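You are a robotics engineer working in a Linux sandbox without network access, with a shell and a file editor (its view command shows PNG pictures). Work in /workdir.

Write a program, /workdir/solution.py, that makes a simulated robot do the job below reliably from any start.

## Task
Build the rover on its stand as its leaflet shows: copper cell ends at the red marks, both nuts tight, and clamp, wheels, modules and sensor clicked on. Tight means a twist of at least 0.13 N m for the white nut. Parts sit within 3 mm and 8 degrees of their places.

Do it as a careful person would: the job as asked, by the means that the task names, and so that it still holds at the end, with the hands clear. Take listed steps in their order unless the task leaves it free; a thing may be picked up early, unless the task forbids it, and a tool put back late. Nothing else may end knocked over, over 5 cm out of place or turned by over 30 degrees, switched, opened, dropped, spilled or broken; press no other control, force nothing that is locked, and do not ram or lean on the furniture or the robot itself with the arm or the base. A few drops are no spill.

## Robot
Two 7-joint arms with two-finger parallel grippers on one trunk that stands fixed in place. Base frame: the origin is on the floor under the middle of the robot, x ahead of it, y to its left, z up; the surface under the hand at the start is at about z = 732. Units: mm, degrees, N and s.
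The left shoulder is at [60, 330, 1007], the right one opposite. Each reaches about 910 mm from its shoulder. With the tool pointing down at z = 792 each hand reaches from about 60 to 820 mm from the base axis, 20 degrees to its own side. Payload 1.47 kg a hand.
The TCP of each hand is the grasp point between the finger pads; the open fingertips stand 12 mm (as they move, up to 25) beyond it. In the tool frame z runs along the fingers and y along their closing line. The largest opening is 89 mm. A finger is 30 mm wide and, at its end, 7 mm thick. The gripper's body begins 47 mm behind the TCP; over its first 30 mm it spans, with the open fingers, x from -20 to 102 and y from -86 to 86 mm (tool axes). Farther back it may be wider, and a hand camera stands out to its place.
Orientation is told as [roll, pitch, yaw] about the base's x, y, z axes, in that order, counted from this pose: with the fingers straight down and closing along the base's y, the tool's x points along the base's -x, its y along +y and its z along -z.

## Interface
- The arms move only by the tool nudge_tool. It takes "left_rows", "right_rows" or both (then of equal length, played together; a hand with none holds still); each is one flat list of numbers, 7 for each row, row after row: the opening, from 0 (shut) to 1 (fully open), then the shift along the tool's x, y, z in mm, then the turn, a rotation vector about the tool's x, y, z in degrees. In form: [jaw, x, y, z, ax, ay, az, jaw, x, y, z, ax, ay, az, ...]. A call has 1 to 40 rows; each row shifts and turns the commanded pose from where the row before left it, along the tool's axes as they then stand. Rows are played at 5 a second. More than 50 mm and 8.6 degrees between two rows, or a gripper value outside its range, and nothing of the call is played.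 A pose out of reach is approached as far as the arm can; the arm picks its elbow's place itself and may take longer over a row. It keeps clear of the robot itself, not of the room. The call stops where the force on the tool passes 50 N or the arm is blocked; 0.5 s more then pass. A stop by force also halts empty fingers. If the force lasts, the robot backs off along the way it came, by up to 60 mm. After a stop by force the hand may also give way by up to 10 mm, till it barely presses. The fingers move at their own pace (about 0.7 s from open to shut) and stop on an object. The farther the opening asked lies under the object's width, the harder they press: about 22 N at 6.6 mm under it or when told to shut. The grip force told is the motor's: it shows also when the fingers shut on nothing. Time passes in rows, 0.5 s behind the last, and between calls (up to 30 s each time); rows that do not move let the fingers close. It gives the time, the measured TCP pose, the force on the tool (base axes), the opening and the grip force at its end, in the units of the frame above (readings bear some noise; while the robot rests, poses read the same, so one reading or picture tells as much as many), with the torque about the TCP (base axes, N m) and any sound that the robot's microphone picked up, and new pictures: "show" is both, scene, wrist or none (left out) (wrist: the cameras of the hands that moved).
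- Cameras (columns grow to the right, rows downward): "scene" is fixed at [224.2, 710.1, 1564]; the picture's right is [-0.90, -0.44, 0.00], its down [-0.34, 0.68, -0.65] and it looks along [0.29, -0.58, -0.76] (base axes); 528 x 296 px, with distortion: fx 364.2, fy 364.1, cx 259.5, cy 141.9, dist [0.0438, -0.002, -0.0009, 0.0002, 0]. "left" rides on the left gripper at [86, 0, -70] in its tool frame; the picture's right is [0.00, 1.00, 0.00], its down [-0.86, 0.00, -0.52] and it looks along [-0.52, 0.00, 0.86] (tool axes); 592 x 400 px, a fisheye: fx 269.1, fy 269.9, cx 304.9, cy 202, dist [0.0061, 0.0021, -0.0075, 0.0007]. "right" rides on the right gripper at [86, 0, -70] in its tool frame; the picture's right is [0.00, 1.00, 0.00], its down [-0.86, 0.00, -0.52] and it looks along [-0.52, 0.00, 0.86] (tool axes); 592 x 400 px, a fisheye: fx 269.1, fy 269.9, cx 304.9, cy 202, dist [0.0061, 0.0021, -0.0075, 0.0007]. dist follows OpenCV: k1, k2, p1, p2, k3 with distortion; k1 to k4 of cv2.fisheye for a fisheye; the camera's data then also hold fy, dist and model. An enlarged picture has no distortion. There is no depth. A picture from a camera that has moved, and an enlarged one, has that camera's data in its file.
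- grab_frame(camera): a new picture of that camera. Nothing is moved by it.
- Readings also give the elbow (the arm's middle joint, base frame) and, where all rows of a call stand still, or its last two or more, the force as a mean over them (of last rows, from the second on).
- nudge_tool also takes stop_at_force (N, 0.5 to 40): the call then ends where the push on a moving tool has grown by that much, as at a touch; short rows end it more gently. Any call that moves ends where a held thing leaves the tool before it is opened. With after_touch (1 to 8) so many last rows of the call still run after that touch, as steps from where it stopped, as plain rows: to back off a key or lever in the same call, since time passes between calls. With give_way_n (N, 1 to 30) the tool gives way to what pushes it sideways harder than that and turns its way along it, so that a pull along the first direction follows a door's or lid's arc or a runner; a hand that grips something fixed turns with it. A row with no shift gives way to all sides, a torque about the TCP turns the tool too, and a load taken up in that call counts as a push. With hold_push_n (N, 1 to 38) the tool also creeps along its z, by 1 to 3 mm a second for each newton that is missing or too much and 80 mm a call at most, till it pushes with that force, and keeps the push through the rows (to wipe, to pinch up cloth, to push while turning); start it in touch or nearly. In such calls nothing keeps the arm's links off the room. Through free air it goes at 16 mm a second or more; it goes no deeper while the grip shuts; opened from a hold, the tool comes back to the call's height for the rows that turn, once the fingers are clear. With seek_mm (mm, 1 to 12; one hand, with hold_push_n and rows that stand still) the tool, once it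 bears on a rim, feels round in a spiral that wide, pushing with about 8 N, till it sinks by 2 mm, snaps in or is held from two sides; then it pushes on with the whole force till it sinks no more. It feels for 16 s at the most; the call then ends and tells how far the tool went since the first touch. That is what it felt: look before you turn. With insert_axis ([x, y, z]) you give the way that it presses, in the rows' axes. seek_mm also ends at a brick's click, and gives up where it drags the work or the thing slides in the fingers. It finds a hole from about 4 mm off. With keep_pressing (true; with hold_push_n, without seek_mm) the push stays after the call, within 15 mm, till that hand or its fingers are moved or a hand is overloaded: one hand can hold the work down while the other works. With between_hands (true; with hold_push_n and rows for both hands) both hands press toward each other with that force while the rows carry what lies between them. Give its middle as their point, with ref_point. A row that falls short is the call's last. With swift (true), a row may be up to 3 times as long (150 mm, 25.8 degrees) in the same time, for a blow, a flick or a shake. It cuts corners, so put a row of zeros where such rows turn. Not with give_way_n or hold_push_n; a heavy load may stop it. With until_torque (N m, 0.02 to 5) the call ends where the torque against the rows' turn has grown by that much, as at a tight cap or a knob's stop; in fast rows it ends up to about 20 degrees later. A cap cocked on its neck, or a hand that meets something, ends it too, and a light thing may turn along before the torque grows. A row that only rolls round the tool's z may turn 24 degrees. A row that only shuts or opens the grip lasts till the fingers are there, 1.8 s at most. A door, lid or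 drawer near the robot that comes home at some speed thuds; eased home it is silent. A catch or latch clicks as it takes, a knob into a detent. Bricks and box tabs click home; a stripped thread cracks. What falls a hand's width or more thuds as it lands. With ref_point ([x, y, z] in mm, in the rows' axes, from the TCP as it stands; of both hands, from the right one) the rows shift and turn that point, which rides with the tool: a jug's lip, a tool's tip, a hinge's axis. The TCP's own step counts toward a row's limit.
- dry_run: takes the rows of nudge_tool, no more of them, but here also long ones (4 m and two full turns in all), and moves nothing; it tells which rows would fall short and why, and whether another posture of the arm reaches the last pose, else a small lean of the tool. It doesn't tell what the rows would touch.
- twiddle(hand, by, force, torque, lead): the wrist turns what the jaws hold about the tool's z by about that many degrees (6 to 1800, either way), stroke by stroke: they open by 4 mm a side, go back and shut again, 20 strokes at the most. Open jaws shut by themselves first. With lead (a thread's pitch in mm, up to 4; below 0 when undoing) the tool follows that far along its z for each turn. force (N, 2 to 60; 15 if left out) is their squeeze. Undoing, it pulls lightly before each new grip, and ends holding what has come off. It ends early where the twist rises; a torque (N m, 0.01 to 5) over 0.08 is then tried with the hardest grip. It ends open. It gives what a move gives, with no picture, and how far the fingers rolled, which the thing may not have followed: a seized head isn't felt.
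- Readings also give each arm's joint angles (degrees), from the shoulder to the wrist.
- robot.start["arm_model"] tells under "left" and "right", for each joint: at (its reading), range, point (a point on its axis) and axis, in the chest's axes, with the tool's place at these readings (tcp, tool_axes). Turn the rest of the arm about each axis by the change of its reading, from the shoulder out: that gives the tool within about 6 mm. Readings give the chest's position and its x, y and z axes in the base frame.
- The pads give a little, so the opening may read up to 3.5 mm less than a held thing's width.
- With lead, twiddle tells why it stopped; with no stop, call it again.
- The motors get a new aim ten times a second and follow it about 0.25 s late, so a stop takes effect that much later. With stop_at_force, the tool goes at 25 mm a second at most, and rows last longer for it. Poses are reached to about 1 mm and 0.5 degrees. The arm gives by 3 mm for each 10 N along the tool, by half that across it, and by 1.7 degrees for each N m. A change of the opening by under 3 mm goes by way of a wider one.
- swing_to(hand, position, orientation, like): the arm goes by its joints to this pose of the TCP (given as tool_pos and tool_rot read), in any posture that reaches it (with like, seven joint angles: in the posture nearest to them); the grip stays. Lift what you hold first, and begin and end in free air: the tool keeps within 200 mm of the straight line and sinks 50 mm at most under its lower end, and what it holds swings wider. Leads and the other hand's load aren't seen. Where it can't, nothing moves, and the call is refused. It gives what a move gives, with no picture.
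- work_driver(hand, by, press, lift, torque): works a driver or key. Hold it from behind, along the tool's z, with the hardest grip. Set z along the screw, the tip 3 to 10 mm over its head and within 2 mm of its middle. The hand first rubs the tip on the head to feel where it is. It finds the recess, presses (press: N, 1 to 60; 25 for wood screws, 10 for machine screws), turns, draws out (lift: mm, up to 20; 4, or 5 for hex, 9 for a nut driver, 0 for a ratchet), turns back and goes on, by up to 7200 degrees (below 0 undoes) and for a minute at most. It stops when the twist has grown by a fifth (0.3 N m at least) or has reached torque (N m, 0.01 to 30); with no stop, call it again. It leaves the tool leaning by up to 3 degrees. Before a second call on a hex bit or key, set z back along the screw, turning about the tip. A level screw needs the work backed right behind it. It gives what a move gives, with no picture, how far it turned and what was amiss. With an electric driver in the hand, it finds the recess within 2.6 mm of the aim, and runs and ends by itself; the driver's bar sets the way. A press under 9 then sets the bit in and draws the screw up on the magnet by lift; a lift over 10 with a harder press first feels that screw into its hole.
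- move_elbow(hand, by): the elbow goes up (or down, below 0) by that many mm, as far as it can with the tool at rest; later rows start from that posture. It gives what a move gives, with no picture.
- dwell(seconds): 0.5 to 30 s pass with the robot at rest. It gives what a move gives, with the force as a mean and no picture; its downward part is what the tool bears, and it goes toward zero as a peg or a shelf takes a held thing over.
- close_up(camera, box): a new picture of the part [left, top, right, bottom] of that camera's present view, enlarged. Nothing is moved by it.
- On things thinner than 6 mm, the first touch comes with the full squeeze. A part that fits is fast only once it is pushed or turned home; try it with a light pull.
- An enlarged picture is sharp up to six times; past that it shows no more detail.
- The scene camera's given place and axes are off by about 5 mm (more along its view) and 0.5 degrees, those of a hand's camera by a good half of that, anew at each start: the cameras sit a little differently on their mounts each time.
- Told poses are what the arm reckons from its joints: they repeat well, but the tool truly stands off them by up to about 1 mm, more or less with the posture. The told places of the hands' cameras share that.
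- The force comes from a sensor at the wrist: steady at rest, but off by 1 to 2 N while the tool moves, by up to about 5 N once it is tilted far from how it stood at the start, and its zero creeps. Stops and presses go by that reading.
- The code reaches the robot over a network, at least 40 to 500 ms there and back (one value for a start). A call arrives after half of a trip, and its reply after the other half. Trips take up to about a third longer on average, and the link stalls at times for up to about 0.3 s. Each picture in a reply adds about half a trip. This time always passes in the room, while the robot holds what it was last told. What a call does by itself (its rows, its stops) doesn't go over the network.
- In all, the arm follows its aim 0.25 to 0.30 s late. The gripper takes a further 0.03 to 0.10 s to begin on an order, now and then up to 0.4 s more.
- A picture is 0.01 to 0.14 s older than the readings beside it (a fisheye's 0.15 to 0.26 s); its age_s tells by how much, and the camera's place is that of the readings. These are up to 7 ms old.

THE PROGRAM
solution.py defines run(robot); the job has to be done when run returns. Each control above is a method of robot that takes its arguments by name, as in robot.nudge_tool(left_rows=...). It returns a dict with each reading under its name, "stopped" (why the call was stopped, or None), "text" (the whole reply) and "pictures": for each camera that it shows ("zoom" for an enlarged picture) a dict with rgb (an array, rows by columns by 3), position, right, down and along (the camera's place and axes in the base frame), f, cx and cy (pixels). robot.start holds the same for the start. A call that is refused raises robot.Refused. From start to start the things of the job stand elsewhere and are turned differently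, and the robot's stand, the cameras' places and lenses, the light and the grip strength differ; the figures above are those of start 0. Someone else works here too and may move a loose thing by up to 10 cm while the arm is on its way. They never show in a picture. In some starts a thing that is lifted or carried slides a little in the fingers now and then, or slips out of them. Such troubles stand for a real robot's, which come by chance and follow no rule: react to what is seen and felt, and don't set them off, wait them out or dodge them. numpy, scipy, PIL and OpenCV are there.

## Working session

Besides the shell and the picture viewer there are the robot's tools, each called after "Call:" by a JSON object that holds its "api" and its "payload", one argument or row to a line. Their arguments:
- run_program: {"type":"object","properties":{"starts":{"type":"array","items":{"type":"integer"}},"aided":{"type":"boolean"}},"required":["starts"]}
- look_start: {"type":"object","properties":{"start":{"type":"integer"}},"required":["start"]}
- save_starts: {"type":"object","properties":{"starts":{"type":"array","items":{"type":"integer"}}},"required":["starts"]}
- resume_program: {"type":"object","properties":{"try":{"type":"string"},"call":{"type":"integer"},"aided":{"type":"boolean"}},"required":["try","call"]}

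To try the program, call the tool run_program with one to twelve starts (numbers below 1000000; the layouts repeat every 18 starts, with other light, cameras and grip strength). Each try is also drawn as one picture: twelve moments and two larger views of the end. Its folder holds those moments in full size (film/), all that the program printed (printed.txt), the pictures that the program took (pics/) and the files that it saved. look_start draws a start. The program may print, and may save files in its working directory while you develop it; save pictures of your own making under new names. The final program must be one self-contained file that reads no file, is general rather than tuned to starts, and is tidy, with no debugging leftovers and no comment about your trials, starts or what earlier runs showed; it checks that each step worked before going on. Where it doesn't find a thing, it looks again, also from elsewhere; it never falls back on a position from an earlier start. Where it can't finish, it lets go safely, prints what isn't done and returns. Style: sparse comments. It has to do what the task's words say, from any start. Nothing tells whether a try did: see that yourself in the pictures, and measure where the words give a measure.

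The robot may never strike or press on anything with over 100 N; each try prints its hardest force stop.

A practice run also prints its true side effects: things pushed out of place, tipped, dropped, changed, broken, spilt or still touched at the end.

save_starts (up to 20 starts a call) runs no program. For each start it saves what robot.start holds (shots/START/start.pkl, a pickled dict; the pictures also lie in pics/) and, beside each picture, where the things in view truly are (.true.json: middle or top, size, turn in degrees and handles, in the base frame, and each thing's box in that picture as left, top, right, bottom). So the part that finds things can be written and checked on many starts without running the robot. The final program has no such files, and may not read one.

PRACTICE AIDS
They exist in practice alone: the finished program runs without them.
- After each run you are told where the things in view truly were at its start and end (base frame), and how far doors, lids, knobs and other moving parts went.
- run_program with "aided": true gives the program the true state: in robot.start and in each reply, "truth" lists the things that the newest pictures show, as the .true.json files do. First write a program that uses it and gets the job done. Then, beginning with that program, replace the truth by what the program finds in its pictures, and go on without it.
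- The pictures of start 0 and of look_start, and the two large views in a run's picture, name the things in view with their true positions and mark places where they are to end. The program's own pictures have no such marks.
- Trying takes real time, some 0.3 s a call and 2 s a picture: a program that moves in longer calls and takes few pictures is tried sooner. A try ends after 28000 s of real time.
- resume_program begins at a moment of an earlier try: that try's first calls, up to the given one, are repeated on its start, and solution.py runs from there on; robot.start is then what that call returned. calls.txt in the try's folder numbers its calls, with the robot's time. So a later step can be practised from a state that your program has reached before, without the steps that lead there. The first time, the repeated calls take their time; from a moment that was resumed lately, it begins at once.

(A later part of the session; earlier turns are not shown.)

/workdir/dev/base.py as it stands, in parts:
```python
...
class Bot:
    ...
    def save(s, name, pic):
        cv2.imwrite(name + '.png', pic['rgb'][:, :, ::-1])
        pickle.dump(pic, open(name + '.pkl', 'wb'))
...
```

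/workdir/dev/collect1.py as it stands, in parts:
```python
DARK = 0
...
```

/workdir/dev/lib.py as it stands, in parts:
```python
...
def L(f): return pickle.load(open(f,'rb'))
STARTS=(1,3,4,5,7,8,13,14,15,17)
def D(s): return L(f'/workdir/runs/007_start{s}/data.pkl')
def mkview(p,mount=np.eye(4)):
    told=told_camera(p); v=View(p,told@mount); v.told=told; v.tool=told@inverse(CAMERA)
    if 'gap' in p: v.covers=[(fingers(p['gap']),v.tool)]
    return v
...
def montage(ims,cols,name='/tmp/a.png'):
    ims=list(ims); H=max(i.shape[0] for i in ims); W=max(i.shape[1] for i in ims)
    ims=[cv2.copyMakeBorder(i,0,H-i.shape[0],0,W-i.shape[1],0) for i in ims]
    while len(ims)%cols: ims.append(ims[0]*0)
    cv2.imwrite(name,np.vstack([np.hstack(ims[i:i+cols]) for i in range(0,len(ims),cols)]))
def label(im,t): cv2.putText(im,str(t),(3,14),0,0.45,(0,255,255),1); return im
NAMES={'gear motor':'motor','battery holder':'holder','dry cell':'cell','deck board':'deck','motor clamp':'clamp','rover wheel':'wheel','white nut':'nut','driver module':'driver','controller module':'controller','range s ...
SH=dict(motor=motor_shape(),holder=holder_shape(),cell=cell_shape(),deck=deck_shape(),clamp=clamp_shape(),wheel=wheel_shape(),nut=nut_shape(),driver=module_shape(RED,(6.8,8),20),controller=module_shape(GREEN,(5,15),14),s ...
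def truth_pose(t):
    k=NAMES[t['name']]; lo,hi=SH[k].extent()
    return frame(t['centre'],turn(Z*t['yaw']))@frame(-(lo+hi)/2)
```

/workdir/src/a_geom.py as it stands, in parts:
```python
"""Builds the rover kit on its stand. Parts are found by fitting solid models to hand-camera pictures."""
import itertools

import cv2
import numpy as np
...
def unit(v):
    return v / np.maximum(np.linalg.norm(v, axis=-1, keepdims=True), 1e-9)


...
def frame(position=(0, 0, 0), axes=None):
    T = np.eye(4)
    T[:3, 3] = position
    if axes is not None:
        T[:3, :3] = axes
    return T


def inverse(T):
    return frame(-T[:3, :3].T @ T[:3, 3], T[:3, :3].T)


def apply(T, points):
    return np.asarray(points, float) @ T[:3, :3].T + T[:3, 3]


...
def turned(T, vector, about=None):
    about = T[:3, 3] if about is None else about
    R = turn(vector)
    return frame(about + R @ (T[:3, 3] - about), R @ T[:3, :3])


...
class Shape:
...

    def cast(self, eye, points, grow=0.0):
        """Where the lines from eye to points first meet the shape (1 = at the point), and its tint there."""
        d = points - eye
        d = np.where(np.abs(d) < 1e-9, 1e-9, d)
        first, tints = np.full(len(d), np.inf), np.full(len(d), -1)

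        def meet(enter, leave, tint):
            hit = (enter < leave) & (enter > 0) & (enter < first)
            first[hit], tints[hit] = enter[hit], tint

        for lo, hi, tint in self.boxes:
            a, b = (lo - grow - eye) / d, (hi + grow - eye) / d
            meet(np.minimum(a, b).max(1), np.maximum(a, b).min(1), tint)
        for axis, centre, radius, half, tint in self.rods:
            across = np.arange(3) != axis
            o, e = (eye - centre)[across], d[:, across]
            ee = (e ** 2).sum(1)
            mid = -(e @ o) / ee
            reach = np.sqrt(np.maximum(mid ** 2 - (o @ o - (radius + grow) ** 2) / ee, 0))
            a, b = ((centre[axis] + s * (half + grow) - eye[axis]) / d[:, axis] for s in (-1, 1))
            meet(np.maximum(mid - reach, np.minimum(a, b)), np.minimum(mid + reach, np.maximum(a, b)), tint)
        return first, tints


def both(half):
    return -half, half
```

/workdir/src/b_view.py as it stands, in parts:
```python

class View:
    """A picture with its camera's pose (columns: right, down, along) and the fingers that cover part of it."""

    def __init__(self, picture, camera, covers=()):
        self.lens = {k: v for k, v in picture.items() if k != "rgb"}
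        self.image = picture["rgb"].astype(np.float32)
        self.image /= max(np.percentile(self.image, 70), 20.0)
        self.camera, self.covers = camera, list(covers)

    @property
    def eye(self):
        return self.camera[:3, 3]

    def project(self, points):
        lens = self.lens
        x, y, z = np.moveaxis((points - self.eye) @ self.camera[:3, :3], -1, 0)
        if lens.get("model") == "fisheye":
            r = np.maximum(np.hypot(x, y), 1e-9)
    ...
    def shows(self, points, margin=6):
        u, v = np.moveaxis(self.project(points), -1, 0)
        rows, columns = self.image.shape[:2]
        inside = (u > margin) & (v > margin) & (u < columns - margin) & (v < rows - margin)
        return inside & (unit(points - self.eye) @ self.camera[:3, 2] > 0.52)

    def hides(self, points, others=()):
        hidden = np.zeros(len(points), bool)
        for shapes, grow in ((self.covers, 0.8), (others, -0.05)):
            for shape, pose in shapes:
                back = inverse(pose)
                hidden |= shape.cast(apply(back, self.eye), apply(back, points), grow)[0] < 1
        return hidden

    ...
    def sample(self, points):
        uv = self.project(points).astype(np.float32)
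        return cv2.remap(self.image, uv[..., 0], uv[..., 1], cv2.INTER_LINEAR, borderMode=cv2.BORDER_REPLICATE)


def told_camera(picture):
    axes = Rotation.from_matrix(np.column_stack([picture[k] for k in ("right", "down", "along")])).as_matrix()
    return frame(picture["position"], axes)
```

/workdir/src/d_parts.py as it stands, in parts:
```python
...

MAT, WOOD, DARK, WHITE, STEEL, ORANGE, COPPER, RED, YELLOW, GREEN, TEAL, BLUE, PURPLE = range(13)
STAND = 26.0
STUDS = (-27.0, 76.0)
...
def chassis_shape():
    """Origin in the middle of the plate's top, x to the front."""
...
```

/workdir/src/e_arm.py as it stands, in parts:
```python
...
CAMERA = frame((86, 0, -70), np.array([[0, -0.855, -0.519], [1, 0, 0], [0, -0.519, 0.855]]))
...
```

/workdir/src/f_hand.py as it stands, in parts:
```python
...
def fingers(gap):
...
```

```bash
cd /workdir && cat > dev/t4.py <<'EOF'
exec(open('/workdir/dev/lib.py').read())
M=L('dev/mounts.pkl'); P=L('dev/poses.pkl'); ch=chassis_shape(); data=[]
def rays(v,n=6):
    uu,vv=np.meshgrid(np.arange(3,589,n),np.arange(3,589,n)); l=v.lens
    d=np.stack([(uu-l['cx'])/l['f'],(vv-l['cy'])/l['f'],uu*0+1.],-1)@v.camera[:3,:3].T
    return uu,vv,v.eye+d*((732-v.eye[2])/d[...,2:])
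for s in STARTS:
    d=D(s); chrom={'left':[],'right':[]}
    for k,p in d.items():
        if not(k.startswith('part_') or k.startswith('cal_')): continue
        h=p['hand']; v=mkview(p,M[s,h][0]); uu,vv,G=rays(v); g=G.reshape(-1,3)
        items=[(ch,M[s,h][1])]+[(SH[a],b) for (s2,k2),(a,b,q) in P.items() if s2==s]
        first=np.full(len(g),np.inf); lab=np.zeros(len(g),int); near=np.zeros(len(g),bool)
        for sh,T in items:
            if np.linalg.norm(T[:2,3]-g[len(g)//2+49,:2])>200: continue
            b=inverse(T); t,ti=sh.cast(apply(b,v.eye),apply(b,g)); m=t<first; first[m]=t[m]; lab[m]=ti[m]
            near|=sh.cast(apply(b,v.eye),apply(b,g),10 if sh is ch else 2)[0]<1.2
        C=M[s,h][1][:3,3]; rel=g-C
        onmat=(rel[:,0]>-85)&(rel[:,0]<170)&(rel[:,1]>-280)&(rel[:,1]<310)
        lab[(lab==0)&(near|~onmat)]=-1; lab[v.hides(g)]=-1
        lab=lab.reshape(uu.shape); ok=(ndimage.maximum_filter(lab,3)==ndimage.minimum_filter(lab,3))|((lab==BLUE)|(lab==GREEN)|(lab==RED))
        col=cv2.blur(p['rgb'].astype(np.float32),(3,3))[vv,uu]
        m=ok&(lab==0)
        if m.sum()>300:
            mat=np.median(col[m],0); chrom[h].append(np.r_[np.log(mat[[0,2]]/mat[1]),mat[1],mat[1]/np.percentile(p['rgb'],70)])
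            sel=ok&(lab>=0); data.append(np.column_stack([col[sel]/mat,lab[sel]]))
    for h in chrom: print(s,h[0],np.mean(chrom[h],0),np.std(chrom[h],0).round(3).tolist())
np.save('dev/colours.npy',np.float32(np.vstack(data)))
EOF
python dev/t4.py && cat > dev/t5.py <<'EOF'
exec(open('/workdir/dev/lib.py').read())
A=np.load('dev/colours.npy'); A=A[np.random.permutation(len(A))]
names='MAT WOOD DARK WHITE STEEL ORANGE COPPER RED YELLOW GREEN TEAL BLUE PURPLE'.split(); ims=[]
for t in range(13):
    c=A[A[:,3]==t][:6000,:3]
    if not len(c): continue
    l=np.log(c+.06); a=l[:,0]-l[:,1]; b=l[:,2]-(l[:,0]+l[:,1])/2; g=np.log(c.mean(1)+.06); sat=np.hypot(a,b); hue=np.degrees(np.arctan2(b,a))
    im=np.full((220,440,3),60,np.uint8); cv2.line(im,(110,0),(110,220),(0,0,0)); cv2.line(im,(0,110),(220,110),(0,0,0)); cv2.line(im,(220,60),(440,60),(0,0,0))
    col=np.clip(c[:,::-1]*170,0,255)
    im[np.clip(110-b*80,0,219).astype(int),np.clip(110+a*80,0,219).astype(int)]=col
    im[np.clip(60-g*70,0,219).astype(int),np.clip(220+sat*140,0,439).astype(int)]=np.clip(col+60,0,255)
    ims.append(label(im,names[t])); print(names[t],'hue',np.percentile(hue,[10,50,90]).round(),'sat',np.percentile(sat,[5,25,50,75,95]),'lum',np.percentile(g,[5,25,50,75,95]))
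montage(ims,4)
EOF
python dev/t5.py
```

```text
1 l [ 0.13 -0.28 78.02  1.03] [0.003, 0.008, 12.531, 0.138]
1 r [ 0.14 -0.25 78.51  0.93] [0.003, 0.006, 10.82, 0.13]
3 l [ 0.08 -0.15 94.26  1.01] [0.002, 0.005, 13.346, 0.108]
3 r [ 0.12 -0.15 76.4   0.99] [0.003, 0.004, 10.571, 0.096]
4 l [ 0.11 -0.21 96.55  1.01] [0.003, 0.006, 13.075, 0.076]
4 r [ 0.09 -0.18 87.4   1.  ] [0.004, 0.005, 13.886, 0.076]
5 l [ 0.14 -0.22 92.38  0.96] [0.004, 0.007, 14.804, 0.098]
5 r [ 0.17 -0.23 77.37  0.93] [0.003, 0.006, 11.23, 0.087]
7 l [ 0.12 -0.21 86.88  1.03] [0.002, 0.005, 14.633, 0.111]
7 r [ 0.11 -0.23 77.4   0.98] [0.003, 0.006, 10.415, 0.059]
8 l [ 0.12 -0.21 64.56  0.92] [0.005, 0.013, 10.763, 0.096]
8 r [ 0.09 -0.18 74.86  0.97] [0.003, 0.008, 11.394, 0.079]
13 l [ 0.13 -0.22 79.84  0.98] [0.005, 0.009, 14.747, 0.107]
13 r [ 0.13 -0.18 83.76  0.99] [0.005, 0.007, 11.758, 0.109]
14 l [ 0.16 -0.31 82.66  1.02] [0.009, 0.009, 14.019, 0.101]
14 r [ 0.13 -0.26 90.48  1.  ] [0.003, 0.007, 15.524, 0.089]
15 l [ 0.1  -0.18 84.94  0.97] [0.003, 0.005, 12.031, 0.123]
15 r [ 0.08 -0.17 89.54  0.98] [0.003, 0.006, 16.024, 0.081]
17 l [ 0.11 -0.23 71.78  1.02] [0.005, 0.008, 11.859, 0.117]
17 r [ 0.15 -0.27 80.38  0.95] [0.004, 0.005, 9.881, 0.081]
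MAT hue [-126.   -9.  139.] sat [0.   0.01 0.01 0.02 0.04] lum [-0.32 -0.04  0.06  0.14  0.26]
DARK hue [-60. 105. 117.] sat [0.05 0.13 0.17 0.2  0.29] lum [-2.34 -1.65 -1.11 -0.87 -0.56]
WHITE hue [107. 113. 116.] sat [0.03 0.15 0.16 0.17 0.19] lum [-0.52  0.    0.26  0.42  0.56]
STEEL hue [-15. 108. 114.] sat [0.02 0.11 0.19 0.24 0.3 ] lum [-1.13 -0.31 -0.1   0.22  1.  ]
ORANGE hue [-61. -51. -35.] sat [0.41 0.67 0.99 1.3  2.02] lum [-1.05 -0.51 -0.21  0.01  0.21]
COPPER hue [-67. -64. -61.] sat [0.79 1.04 1.2  1.35 1.6 ] lum [-1.11 -0.86 -0.66 -0.43  0.36]
RED hue [-31. -22. -10.] sat [0.2  0.6  0.89 1.11 1.42] lum [-1.33 -0.77 -0.48 -0.29  0.01]
YELLOW hue [-87. -86. -84.] sat [0.42 0.76 1.01 1.28 1.64] lum [-0.61 -0.27 -0.03  0.22  0.49]
GREEN hue [-177.  144.  178.] sat [0.21 0.32 0.55 0.73 1.03] lum [-1.38 -0.89 -0.6  -0.24  0.44]
TEAL hue [146. 149. 150.] sat [0.56 0.93 1.14 1.29 1.43] lum [-0.98 -0.57 -0.43 -0.3  -0.1 ]
BLUE hue [100. 109. 116.] sat [0.25 0.51 0.79 0.99 1.3 ] lum [-1.43 -0.97 -0.57 -0.26  0.17]
PURPLE hue [65. 75. 89.] sat [0.35 0.5  0.64 0.83 0.99] lum [-0.74 -0.3  -0.07  0.15  0.41]
```

View /tmp/a.png

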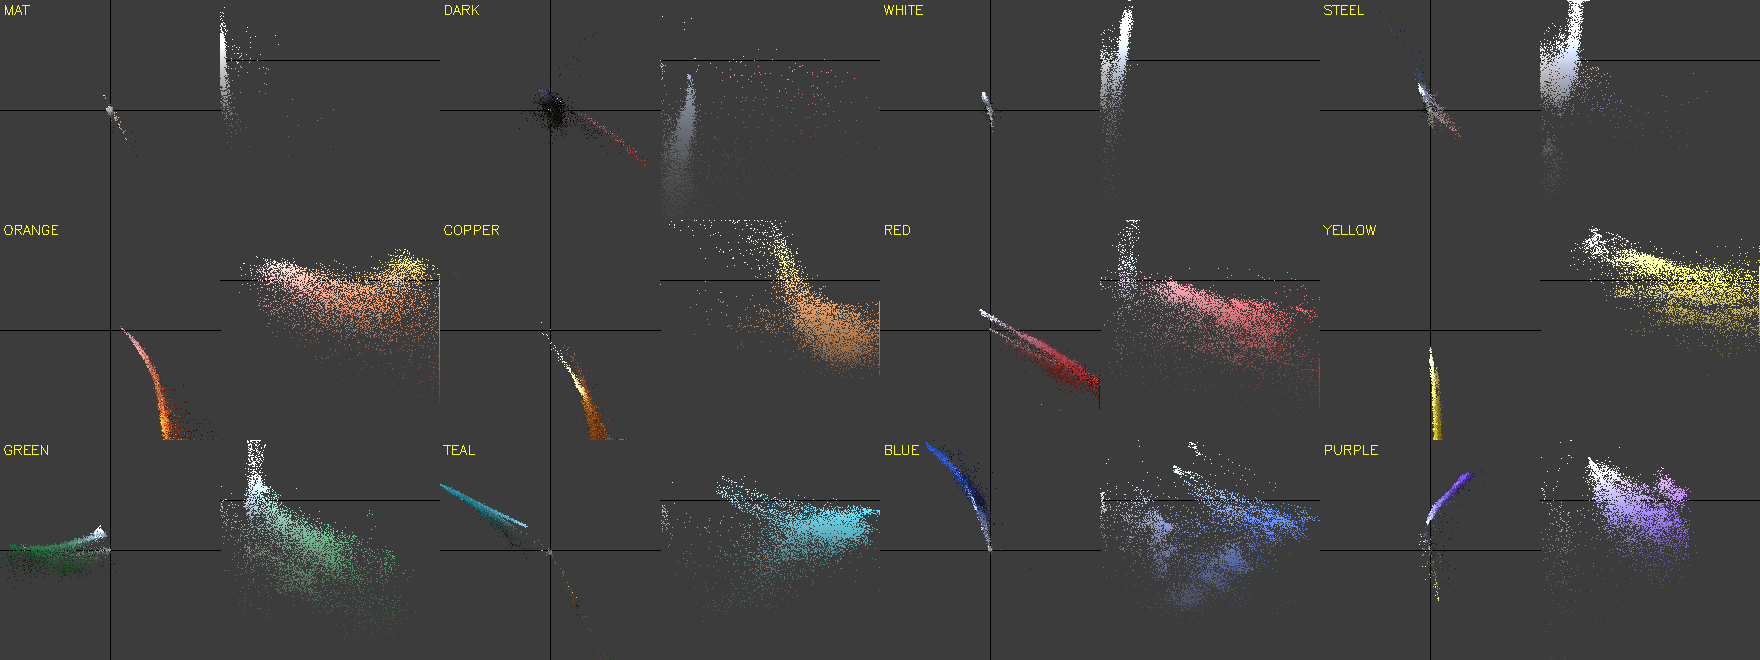

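```bash
cd /workdir && cat > dev/t6.py <<'EOF'
exec(open('/workdir/dev/lib.py').read())
A=np.load('dev/colours.npy')
names='MAT WOOD DARK WHITE STEEL ORANGE COPPER RED YELLOW GREEN TEAL BLUE PURPLE'.split()
w=A[(A[:,3]==WHITE)&(A[:,1]>1.25)][:,:3]; print('white',np.median(w/w[:,1:2],0)); N=np.median(w/w[:,1:2],0)
for t in range(13):
    c=A[A[:,3]==t][:,:3]/N
    if not len(c): continue
    a=c[:,0]-(c[:,1]+c[:,2])/2; b=.866*(c[:,1]-c[:,2]); lum=c.mean(1); sat=np.hypot(a,b)/(lum+.1); hue=np.degrees(np.arctan2(b,a))
    if t in(TEAL,BLUE,PURPLE,GREEN): hue%=360
    k=sat>.25 if t>STEEL else sat>-1
    print(names[t].ljust(7),'hue',np.percentile(hue[k],[2,10,50,90,98]).round(),'sat',np.percentile(sat,[2,10,25,50,75,98]),'lum',np.percentile(lum,[2,10,25,50,75,90,98]))
# table wood, tray, neighbour table
M=L('dev/mounts.pkl')
for s in (1,3,14):
    d=D(s); C=M[s,'left'][1][:3,3]
    for nm,key,off in (('mat','survey_left3',(-70,100,-25)),('wood','survey_left2',(215,50,-27)),('grey','survey_left0',(-50,400,-27))):
        v=mkview(d[key],M[s,'left'][0]); g=np.stack(np.meshgrid(np.arange(-8,8.),np.arange(-8,8.),[0.]),-1)[:,:,0]
        c=v.sample(g+C+off).reshape(-1,3); c=np.median(c,0)
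        if nm=='mat': m=c
        c=c/m/N; a=c[0]-(c[1]+c[2])/2; b=.866*(c[1]-c[2]); print(s,nm,c,'a,b',np.array([a,b])/(c.mean()+.1))
EOF
python dev/t6.py
```

```text
white [0.93 1.   1.14]
MAT     hue [32. 35. 38. 41. 44.] sat [0.13 0.14 0.15 0.16 0.16 0.19] lum [0.52 0.77 0.89 0.98 1.07 1.16 1.31]
DARK    hue [-165. -143.  -74.   48.  150.] sat [0.01 0.02 0.03 0.05 0.1  0.74] lum [0.02 0.06 0.13 0.26 0.35 0.43 0.64]
WHITE   hue [-167. -142.   30.   86.  161.] sat [0.   0.   0.01 0.01 0.02 0.17] lum [0.34 0.66 0.91 1.22 1.43 1.56 1.75]
STEEL   hue [-146. -140.  -92.   38.   47.] sat [0.01 0.02 0.04 0.07 0.11 0.36] lum [0.15 0.53 0.66 0.83 1.16 2.01 3.08]
ORANGE  hue [ 9. 12. 16. 20. 21.] sat [0.44 0.58 0.75 0.99 1.21 1.67] lum [0.23 0.39 0.56 0.76 0.95 1.1  1.26]
COPPER  hue [20. 23. 26. 27. 30.] sat [0.68 0.9  0.97 1.05 1.12 1.36] lum [0.26 0.31 0.37 0.47 0.6  0.97 1.83]
RED     hue [-3. -1.  1.  6. 12.] sat [0.05 0.41 0.66 0.92 1.11 1.47] lum [0.15 0.28 0.41 0.56 0.69 0.83 1.34]
YELLOW  hue [46. 48. 50. 51. 52.] sat [0.47 0.61 0.73 0.86 0.98 1.15] lum [0.43 0.55 0.71 0.93 1.2  1.38 1.75]
GREEN   hue [ 95. 112. 133. 136. 140.] sat [0.04 0.1  0.23 0.44 0.58 0.9 ] lum [0.14 0.24 0.34 0.48 0.7  1.11 2.08]
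TEAL    hue [128. 173. 180. 181. 183.] sat [0.26 0.45 0.59 0.71 0.78 0.87] lum [0.22 0.38 0.49 0.57 0.65 0.75 0.95]
BLUE    hue [223. 224. 227. 234. 239.] sat [0.07 0.21 0.34 0.6  0.78 1.1 ] lum [0.15 0.2  0.3  0.48 0.67 0.88 1.41]
PURPLE  hue [249. 253. 259. 262. 264.] sat [0.08 0.27 0.36 0.49 0.65 0.81] lum [0.3  0.5  0.65 0.83 1.06 1.26 1.5 ]
1 mat [1.07 1.   0.88] a,b [0.12 0.1 ]
1 wood [1.38 1.24 1.07] a,b [0.17 0.11]
1 grey [1.34 1.37 1.37] a,b [-0.02 -0.  ]
3 mat [1.07 1.   0.88] a,b [0.12 0.1 ]
3 wood [1.24 1.09 0.93] a,b [0.2  0.12]
3 grey [1.24 1.23 1.22] a,b [0.01 0.01]
14 mat [1.07 1.   0.88] a,b [0.12 0.1 ]
14 wood [3.7  3.04 2.18] a,b [0.35 0.24]
14 grey [3.35 3.17 2.72] a,b [0.13 0.12]
```

```bash
cd /workdir && python - <<'EOF'
s=open('src/a_geom.py').read()
a=s.index('    def cast(self'); b=s.index('def both')
s=s[:a]+'''    def corners(self):
        """Points that span the shape's hull."""
        points = [np.array(list(itertools.product(*zip(lo, hi)))) for lo, hi, _ in self.boxes]
        a = np.radians(np.arange(0, 360, 15))[:, None]
        for axis, centre, radius, half, _ in self.rods:
            rim = centre + radius * (np.cos(a) * np.eye(3)[axis - 2] + np.sin(a) * np.eye(3)[axis - 1])
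            points += [rim + side * half * np.eye(3)[axis] for side in (-1, 1)]
        return np.vstack(points)

    def cast(self, eye, points, grow=0.0):
        """Where the lines from eye to points first meet the shape (1 = at the point), and its tint there."""
        o = np.broadcast_to(eye, points.shape).T.astype(np.float32, order="C")
        d = (points - eye).T.astype(np.float32, order="C")
        d[np.abs(d) < 1e-6] = 1e-6
        first, tints = np.full(len(points), np.inf, np.float32), np.full(len(points), -1)

        def slab(k, lo, hi):
            a, b = (float(lo - grow) - o[k]) / d[k], (float(hi + grow) - o[k]) / d[k]
            return np.minimum(a, b), np.maximum(a, b)

        def meet(tint, *spans):
            enter, leave = (reduce(pick, ends) for pick, ends in zip((np.maximum, np.minimum), zip(*spans)))
            hit = (enter < leave) & (enter > 0) & (enter < first)
            first[hit], tints[hit] = enter[hit], tint

        for lo, hi, tint in self.boxes:
            meet(tint, *(slab(k, lo[k], hi[k]) for k in range(3)))
        for k, centre, radius, half, tint in self.rods:
            u, v = o[k - 1] - float(centre[k - 1]), o[k - 2] - float(centre[k - 2])
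            square = d[k - 1] ** 2 + d[k - 2] ** 2
            mid = -(d[k - 1] * u + d[k - 2] * v) / square
            miss = (d[k - 1] * v - d[k - 2] * u) ** 2 / square
            reach = np.sqrt(np.maximum((radius + grow) ** 2 - miss, 0) / square)
            meet(tint, (mid - reach, mid + reach), slab(k, centre[k] - half, centre[k] + half))
        return first, tints


'''+s[b:]
s=s.replace('import itertools\n','import itertools\nfrom functools import reduce\n')
open('src/a_geom.py','w').write(s)
s=open('src/d_parts.py').read()
s=s.replace('MAT, WOOD, DARK, WHITE, STEEL, ORANGE, COPPER, RED, YELLOW, GREEN, TEAL, BLUE, PURPLE = range(13)\n','')
open('src/d_parts.py','w').write(s)
s=open('src/b_view.py').read()
a=s.index('class View'); b=s.index('    @property')
s='''

# ---------------------------------------------------------------- pictures

MAT, TABLE, DARK, WHITE, STEEL, ORANGE, COPPER, RED, YELLOW, GREEN, TEAL, BLUE, PURPLE = range(13)
HUES = {ORANGE: (15, 8, 0.45), COPPER: (25, 9, 0.55), RED: (0, 11, 0.3), YELLOW: (50, 10, 0.38),
        GREEN: (128, 26, 0.17), TEAL: (178, 18, 0.25), BLUE: (228, 14, 0.2), PURPLE: (259, 14, 0.2)}
MAT_COLOUR = np.float32([1.09, 1.01, 0.89])


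def ramp(x, low, high):
    return np.clip((x - low) / (high - low), 0, 1)


def chroma(colours):
    r, g, b = np.moveaxis(colours, -1, 0)
    light = (r + g + b) / 3
    return light, (r - (g + b) / 2) / (light + 0.1), 0.866 * (g - b) / (light + 0.1)


def classify(colours):
    """How well colours match each tint, from 0 to 1; white is neutral and the mat's lightness is 1."""
    light, a, b = chroma(colours)
    depth, hue = np.hypot(a, b), np.degrees(np.arctan2(b, a))
    out = np.zeros((13,) + light.shape, np.float32)
    for tint, (middle, spread, least) in HUES.items():
        out[tint] = ramp(depth, 0.6 * least, 1.2 * least) * ramp(np.abs((hue - middle + 180) % 360 - 180), 1.8 * spread, 0.7 * spread)
    warm, aside, lit = 0.79 * a + 0.61 * b, np.abs(0.79 * b - 0.61 * a), ramp(light, 0.35, 0.55)
    out[MAT] = lit * ramp(np.hypot(warm - 0.155, aside), 0.07, 0.035)
    out[TABLE] = lit * ramp(warm, 0.07, 0.11) * ramp(warm, 0.45, 0.35) * ramp(aside - 0.15 * warm, 0.06, 0.03)
    out[DARK] = ramp(light - 0.25 * ramp(depth, 0.1, 0.04), 0.55, 0.35) * ramp(depth, 0.5, 0.3)
    out[WHITE] = ramp(light, 0.6, 1.05) * ramp(depth, 0.12, 0.06)
    out[STEEL] = ramp(depth, 0.4, 0.25) * (1 - 0.7 * out[MAT])
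    return out


def even_out(rgb, balance):
    """The picture with its colour cast removed and the mat brought to lightness 1 all over."""
    image = rgb.astype(np.float32) / balance
    small = cv2.resize(image, None, fx=0.125, fy=0.125, interpolation=cv2.INTER_AREA)
    level = max(np.percentile(small.mean(2), 70), 10.0)
    weight = classify(small / level)[MAT] ** 2
    if weight.mean() > 0.05:
        level = (weight * small.mean(2)).sum() / weight.sum()
    local = (cv2.GaussianBlur(weight * small.mean(2), (0, 0), 6) + 0.02 * level) / (cv2.GaussianBlur(weight, (0, 0), 6) + 0.02)
    return image / cv2.resize(np.float32(local), image.shape[1::-1])[..., None]


class View:
    """A picture with its camera's pose (columns: right, down, along) and the things in the hand that cover part of it."""

    def __init__(self, picture, camera, balance, covers=()):
        self.lens = {k: v for k, v in picture.items() if k != "rgb"}
        self.image = even_out(picture["rgb"], balance)
        self.camera, self.covers = camera, list(covers)

'''+s[b:]
s=s.replace('''        hidden = np.zeros(len(points), bool)
        for shapes, grow in ((self.covers, 0.8), (others, -0.05)):
            for shape, pose in shapes:
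                back = inverse(pose)
                hidden |= shape.cast(apply(back, self.eye), apply(back, points), grow)[0] < 1
        return hidden''','''        hidden = np.zeros(len(points), bool)
        for shapes, grow in ((self.covers, 0.8), (others, -0.05)):
            for shape, pose in shapes:
                back = inverse(pose)
                hidden |= shape.cast(apply(back, self.eye), apply(back, points), grow)[0] < 1
        return hidden''')
open('src/b_view.py','w').write(s)
EOF
cat > src/c_match.py <<'EOF'


class Plan:
    """Tints on a level grid, blended from the views that see it best."""

    def __init__(self, views, centre, half, step, others=()):
        xs, ys = (np.arange(-int(h / step), int(h / step) + 1) * step for h in np.broadcast_to(half, 2))
        self.points = np.stack(np.broadcast_arrays(xs[:, None], ys, 0.0), -1) + centre
        self.step, self.eye = step, views[0].eye if len(views) == 1 else None
        self.tints, total = 0, 0
        for view in views:
            seen = view.shows(self.points)
            seen[seen] = ~view.hides(self.points[seen], others)
            weight = np.float32(seen * (300 / np.linalg.norm(view.eye - self.points, axis=-1)) ** 2 * unit(view.eye - self.points)[..., 2] ** 8)
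            self.tints, total = self.tints + weight * classify(view.sample(self.points)), total + weight
        self.seen = total > 0
        self.tints = np.where(self.seen, self.tints / np.maximum(total, 1e-12), 0.3).astype(np.float32)

    def match(self, shape, poses):
        """For each grid point the best score of the shape shifted there from the grid's middle, and which pose gave it."""
        middle = self.points[len(self.points) // 2, self.points.shape[1] // 2]
        tints = sorted({solid[-1] for solid in shape.boxes + shape.rods})
        layers = [self.tints[t] for t in tints] + [1 - self.tints[[t for t in tints if t != STEEL]].max(0)]
        rim, scores = int(round(4 / self.step)), []
        for pose in poses:
            corners = apply(pose, shape.corners())
            if self.eye is not None:
                corners = self.eye + (corners - self.eye) * (middle[2] - self.eye[2]) / (corners[:, 2:] - self.eye[2])
            xs, ys = (np.arange(-n, n + 1) * self.step for n in (np.abs(corners - middle).max(0)[:2] / self.step).astype(int) + rim + 1)
            grid = (np.stack(np.broadcast_arrays(xs[:, None], ys, 0.0), -1) + middle).reshape(-1, 3)
            back = inverse(pose)
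            drawn = shape.cast(apply(back, grid + 300 * Z if self.eye is None else self.eye), apply(back, grid))[1].reshape(len(xs), -1)
            masks = [drawn == t for t in tints] + [ndimage.binary_dilation(drawn >= 0, iterations=rim) & (drawn < 0)]
            shares = np.array([np.sqrt(m.sum()) * (0.5 if t == STEEL else 1) for m, t in zip(masks, tints)])
            shares = np.r_[0.65 * shares / shares.sum(), 0.35]
            scores.append(np.exp(sum(share * np.log(0.03 + np.maximum(cv2.filter2D(layer, -1, np.float32(mask / mask.sum()), borderType=cv2.BORDER_CONSTANT), 0))
                                     for share, layer, mask in zip(shares, layers, masks) if share > 0)))
        return np.max(scores, 0), np.argmax(scores, 0)
EOF
cat >> dev/lib.py <<'EOF'
BAL=np.float32([1.04,1,0.92])
def balance_of(p,mount,C):
    v=View(p,told_camera(p)@mount,BAL); a=np.radians(np.arange(0,360,2))
    P=C+np.stack([np.outer([75,85,95,105],np.cos(a)),np.outer([120,130,140,150],np.sin(a)),np.full((4,180),-26.)],-1)
    c=v.sample(P)[v.shows(P)]; c=c[classify(c)[TABLE]>.3]; c=np.median(c/c[:,1:2],0)/MAT_COLOUR
    return np.float32(BAL*c/c[1])
def mkview(p,mount=np.eye(4),bal=BAL):
    told=told_camera(p); v=View(p,told@mount,bal); v.told=told; v.tool=told@inverse(CAMERA)
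    if 'gap' in p: v.covers=[(fingers(p['gap']),v.tool)]
    return v
PAL=np.float32([(120,130,130),(90,130,170),(0,0,0),(255,255,255),(160,120,120),(0,120,255),(0,80,160),(0,0,255),(0,255,255),(0,200,0),(200,200,0),(255,60,0),(255,0,160)])
def paint(t):
    t=t*np.float32([1,.8,1,1,.35,1,.99,1,1,1,1,1,1]).reshape(-1,*[1]*(t.ndim-1))
    return np.uint8(np.where(t.max(0)[...,None]>.3,PAL[t.argmax(0)],(80,0,80)))
EOF
cat > dev/t7.py <<'EOF'
exec(open('/workdir/dev/lib.py').read())
M=L('dev/mounts.pkl'); ims=[]; ch=chassis_shape(); B={}
COUNT=dict(deck=1,motor=2,wheel=2,holder=1,cell=4,clamp=1,driver=1,controller=1,sensor=1,nut=2); TURNS=dict(deck=(360,5),motor=(360,12),wheel=(1,1),holder=(180,8),cell=(360,12),clamp=(180,7.5),driver=(180,15),controller=(180,15),sensor=(360,15),nut=(1,1))
stat={}
for s in STARTS:
    d=D(s); C=M[s,'left'][1]; t0=time.time()
    for h in ('left','right'): B[s,h]=balance_of(d[f'survey_{h}3'],M[s,h][0],C[:3,3])
    vs=[mkview(d[f'survey_{h}{k}'],M[s,h][0],B[s,h]) for h in ('left','right') for k in range(4)]
    mid=C[:3,3]+(0,15,-14); pl=Plan(vs,mid,(240,360),2.0); t1=time.time()
    if s in (1,3,13,15): ims.append(cv2.resize(paint(pl.tints)[::-1,::-1],None,fx=2,fy=2,interpolation=0))
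    for kind,n in COUNT.items():
        base=frame(mid+(0,0,-12+{'deck':10,'cell':10}.get(kind,0))); yaws=np.arange(0,*TURNS[kind])
        sc,ix=pl.match(SH[kind],[turned(base,Z*y) for y in yaws])
        tr=[t for t in d['truth'] if NAMES[t['name']]==kind]; tr=np.array([truth_pose(t)[:2,3] for t in tr])
        dist=np.linalg.norm(pl.points[...,None,:2]-tr,axis=-1)
        good=[sc[dist[...,i]<8].max() for i in range(len(tr))]; far=dist.min(-1)>(60 if kind=='deck' else 25); j=np.unravel_index((sc*far).argmax(),sc.shape)
        stat.setdefault(kind,[]).append((min(good),sc[j],s,(pl.points[j][:2]-C[:2,3]).round()))
print('time',t1-t0,time.time()-t1)
for k,r in stat.items(): print(k.ljust(10),' '.join('%.2f/%.2f'%x[:2] for x in r),' worst',min(r,key=lambda x:x[0]-x[1])[2:])
montage(ims,2); pickle.dump(B,open('dev/balances.pkl','wb'))
EOF
python dev/t7.py
```

```text
time 0.24609041213989258 3.489774703979492
deck       0.80/0.57 0.81/0.56 0.80/0.55 0.81/0.57 0.78/0.55 0.85/0.57 0.80/0.55 0.80/0.58 0.79/0.54 0.83/0.57  worst (14, array([140., -37.]))
motor      0.66/0.54 0.62/0.43 0.68/0.50 0.67/0.49 0.65/0.60 0.64/0.55 0.68/0.55 0.65/0.57 0.64/0.49 0.64/0.58  worst (7, array([-144.,   99.]))
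wheel      0.80/0.37 0.83/0.36 0.81/0.38 0.81/0.41 0.79/0.38 0.81/0.37 0.81/0.47 0.80/0.38 0.77/0.38 0.80/0.38  worst (13, array([-198., -197.]))
holder     0.85/0.67 0.85/0.67 0.77/0.64 0.81/0.66 0.85/0.65 0.84/0.67 0.82/0.67 0.77/0.65 0.84/0.67 0.80/0.66  worst (14, array([112., 179.]))
cell       0.77/0.57 0.81/0.54 0.79/0.52 0.77/0.49 0.80/0.64 0.78/0.61 0.78/0.41 0.76/0.53 0.77/0.51 0.73/0.67  worst (17, array([-160., -105.]))
clamp      0.87/0.77 0.80/0.73 0.87/0.76 0.79/0.76 0.83/0.75 0.77/0.75 0.86/0.72 0.82/0.74 0.86/0.76 0.66/0.78  worst (17, array([-212.,  229.]))
driver     0.76/0.53 0.75/0.54 0.79/0.54 0.81/0.57 0.76/0.54 0.80/0.55 0.67/0.52 0.71/0.53 0.75/0.53 0.82/0.55  worst (13, array([-116.,  121.]))
controller 0.78/0.32 0.55/0.28 0.63/0.33 0.67/0.29 0.50/0.29 0.79/0.32 0.76/0.36 0.52/0.29 0.71/0.31 0.82/0.35  worst (7, array([-208.,  -89.]))
sensor     0.92/0.66 0.67/0.66 0.71/0.65 0.73/0.66 0.72/0.66 0.67/0.62 0.80/0.65 0.70/0.67 0.67/0.66 0.66/0.63  worst (15, array([  66., -327.]))
nut        0.90/0.76 0.91/0.72 0.91/0.74 0.90/0.71 0.91/0.72 0.91/0.78 0.90/0.72 0.88/0.72 0.91/0.76 0.90/0.71  worst (8, array([ 226., -253.]))
```

View /tmp/a.png

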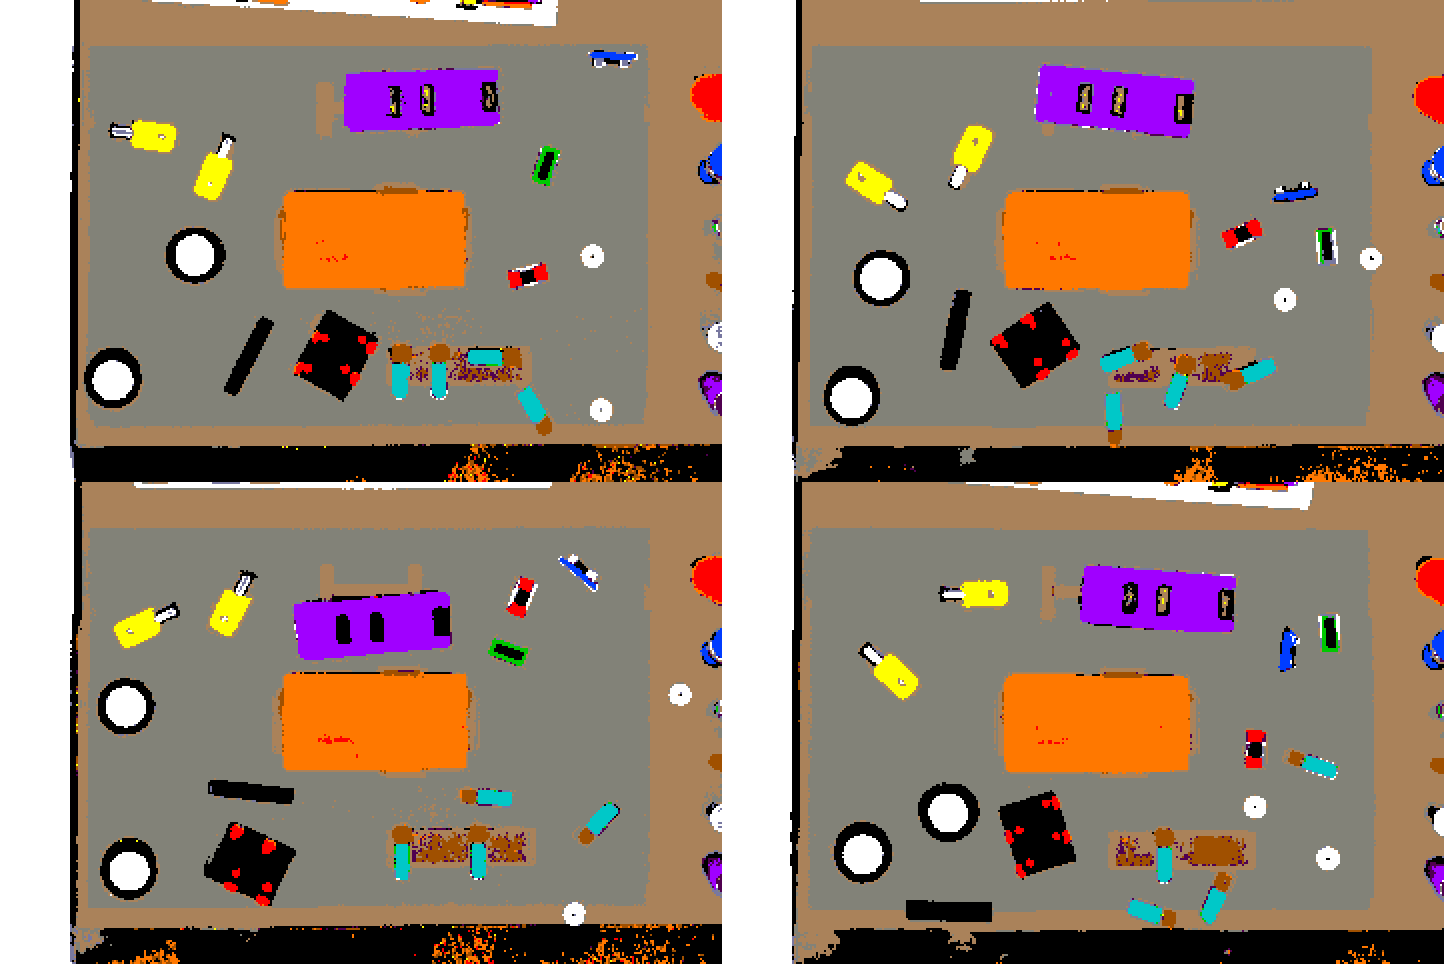

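```bash
cd /workdir
python - <<'EOF'
import pickle, numpy as np
s=pickle.load(open('shots/0/start.pkl','rb'))
m=s['arm_model']['left']; print(m['range'], np.round(m['axis'],2).tolist(), np.round(m['point']).tolist()); print([k for k in s])
print(s['arm_model']['right']['range'])
EOF
head -12 runs/007_start1/calls.txt | cut -c1-200
```

```text
[[-175.0, 175.0], [-116.0, 118.0], [-175.0, 175.0], [-3.0, 181.0], [-175.0, 175.0], [-95.0, 178.0], [-175.0, 175.0]] [[0.0, 0.0, -1.0], [0.94, 0.35, 0.0], [0.18, -0.48, -0.86], [0.52, 0.79, -0.33], [-0.8, 0.59, 0.13], [0.59, 0.81, -0.0], [0.0, 0.0, 1.0]] [[60.0, 330.0, 0.0], [60.0, 330.0, 0.0], [7.0, 470.0, 252.0], [51.0, 449.0, 273.0], [347.0, 263.0, 301.0], [347.0, 263.0, 301.0], [408.0, 218.0, 204.0]]
['stopped', 'text', 'time_s', 'left_tool_pos', 'left_tool_rot', 'left_force', 'left_ft_torque', 'left_finger_gap', 'left_grasp_force', 'left_joint angles', 'left_elbow', 'right_tool_pos', 'right_tool_rot', 'right_force', 'right_ft_torque', 'right_finger_gap', 'right_grasp_force', 'right_joint angles', 'right_elbow', 'chest position', 'chest axes', 'pictures', 'arm_model']
[[-175.0, 175.0], [-116.0, 118.0], [-175.0, 175.0], [-3.0, 181.0], [-175.0, 175.0], [-95.0, 178.0], [-175.0, 175.0]]
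1 2.9 s swing_to
2 7.0 s swing_to
3 7.3 s grab_frame
4 9.5 s nudge_tool
5 9.8 s grab_frame
6 12.0 s nudge_tool
7 12.3 s grab_frame
8 14.6 s nudge_tool
9 14.8 s grab_frame
10 17.0 s nudge_tool
11 17.3 s close_up
12 20.3 s nudge_tool
```

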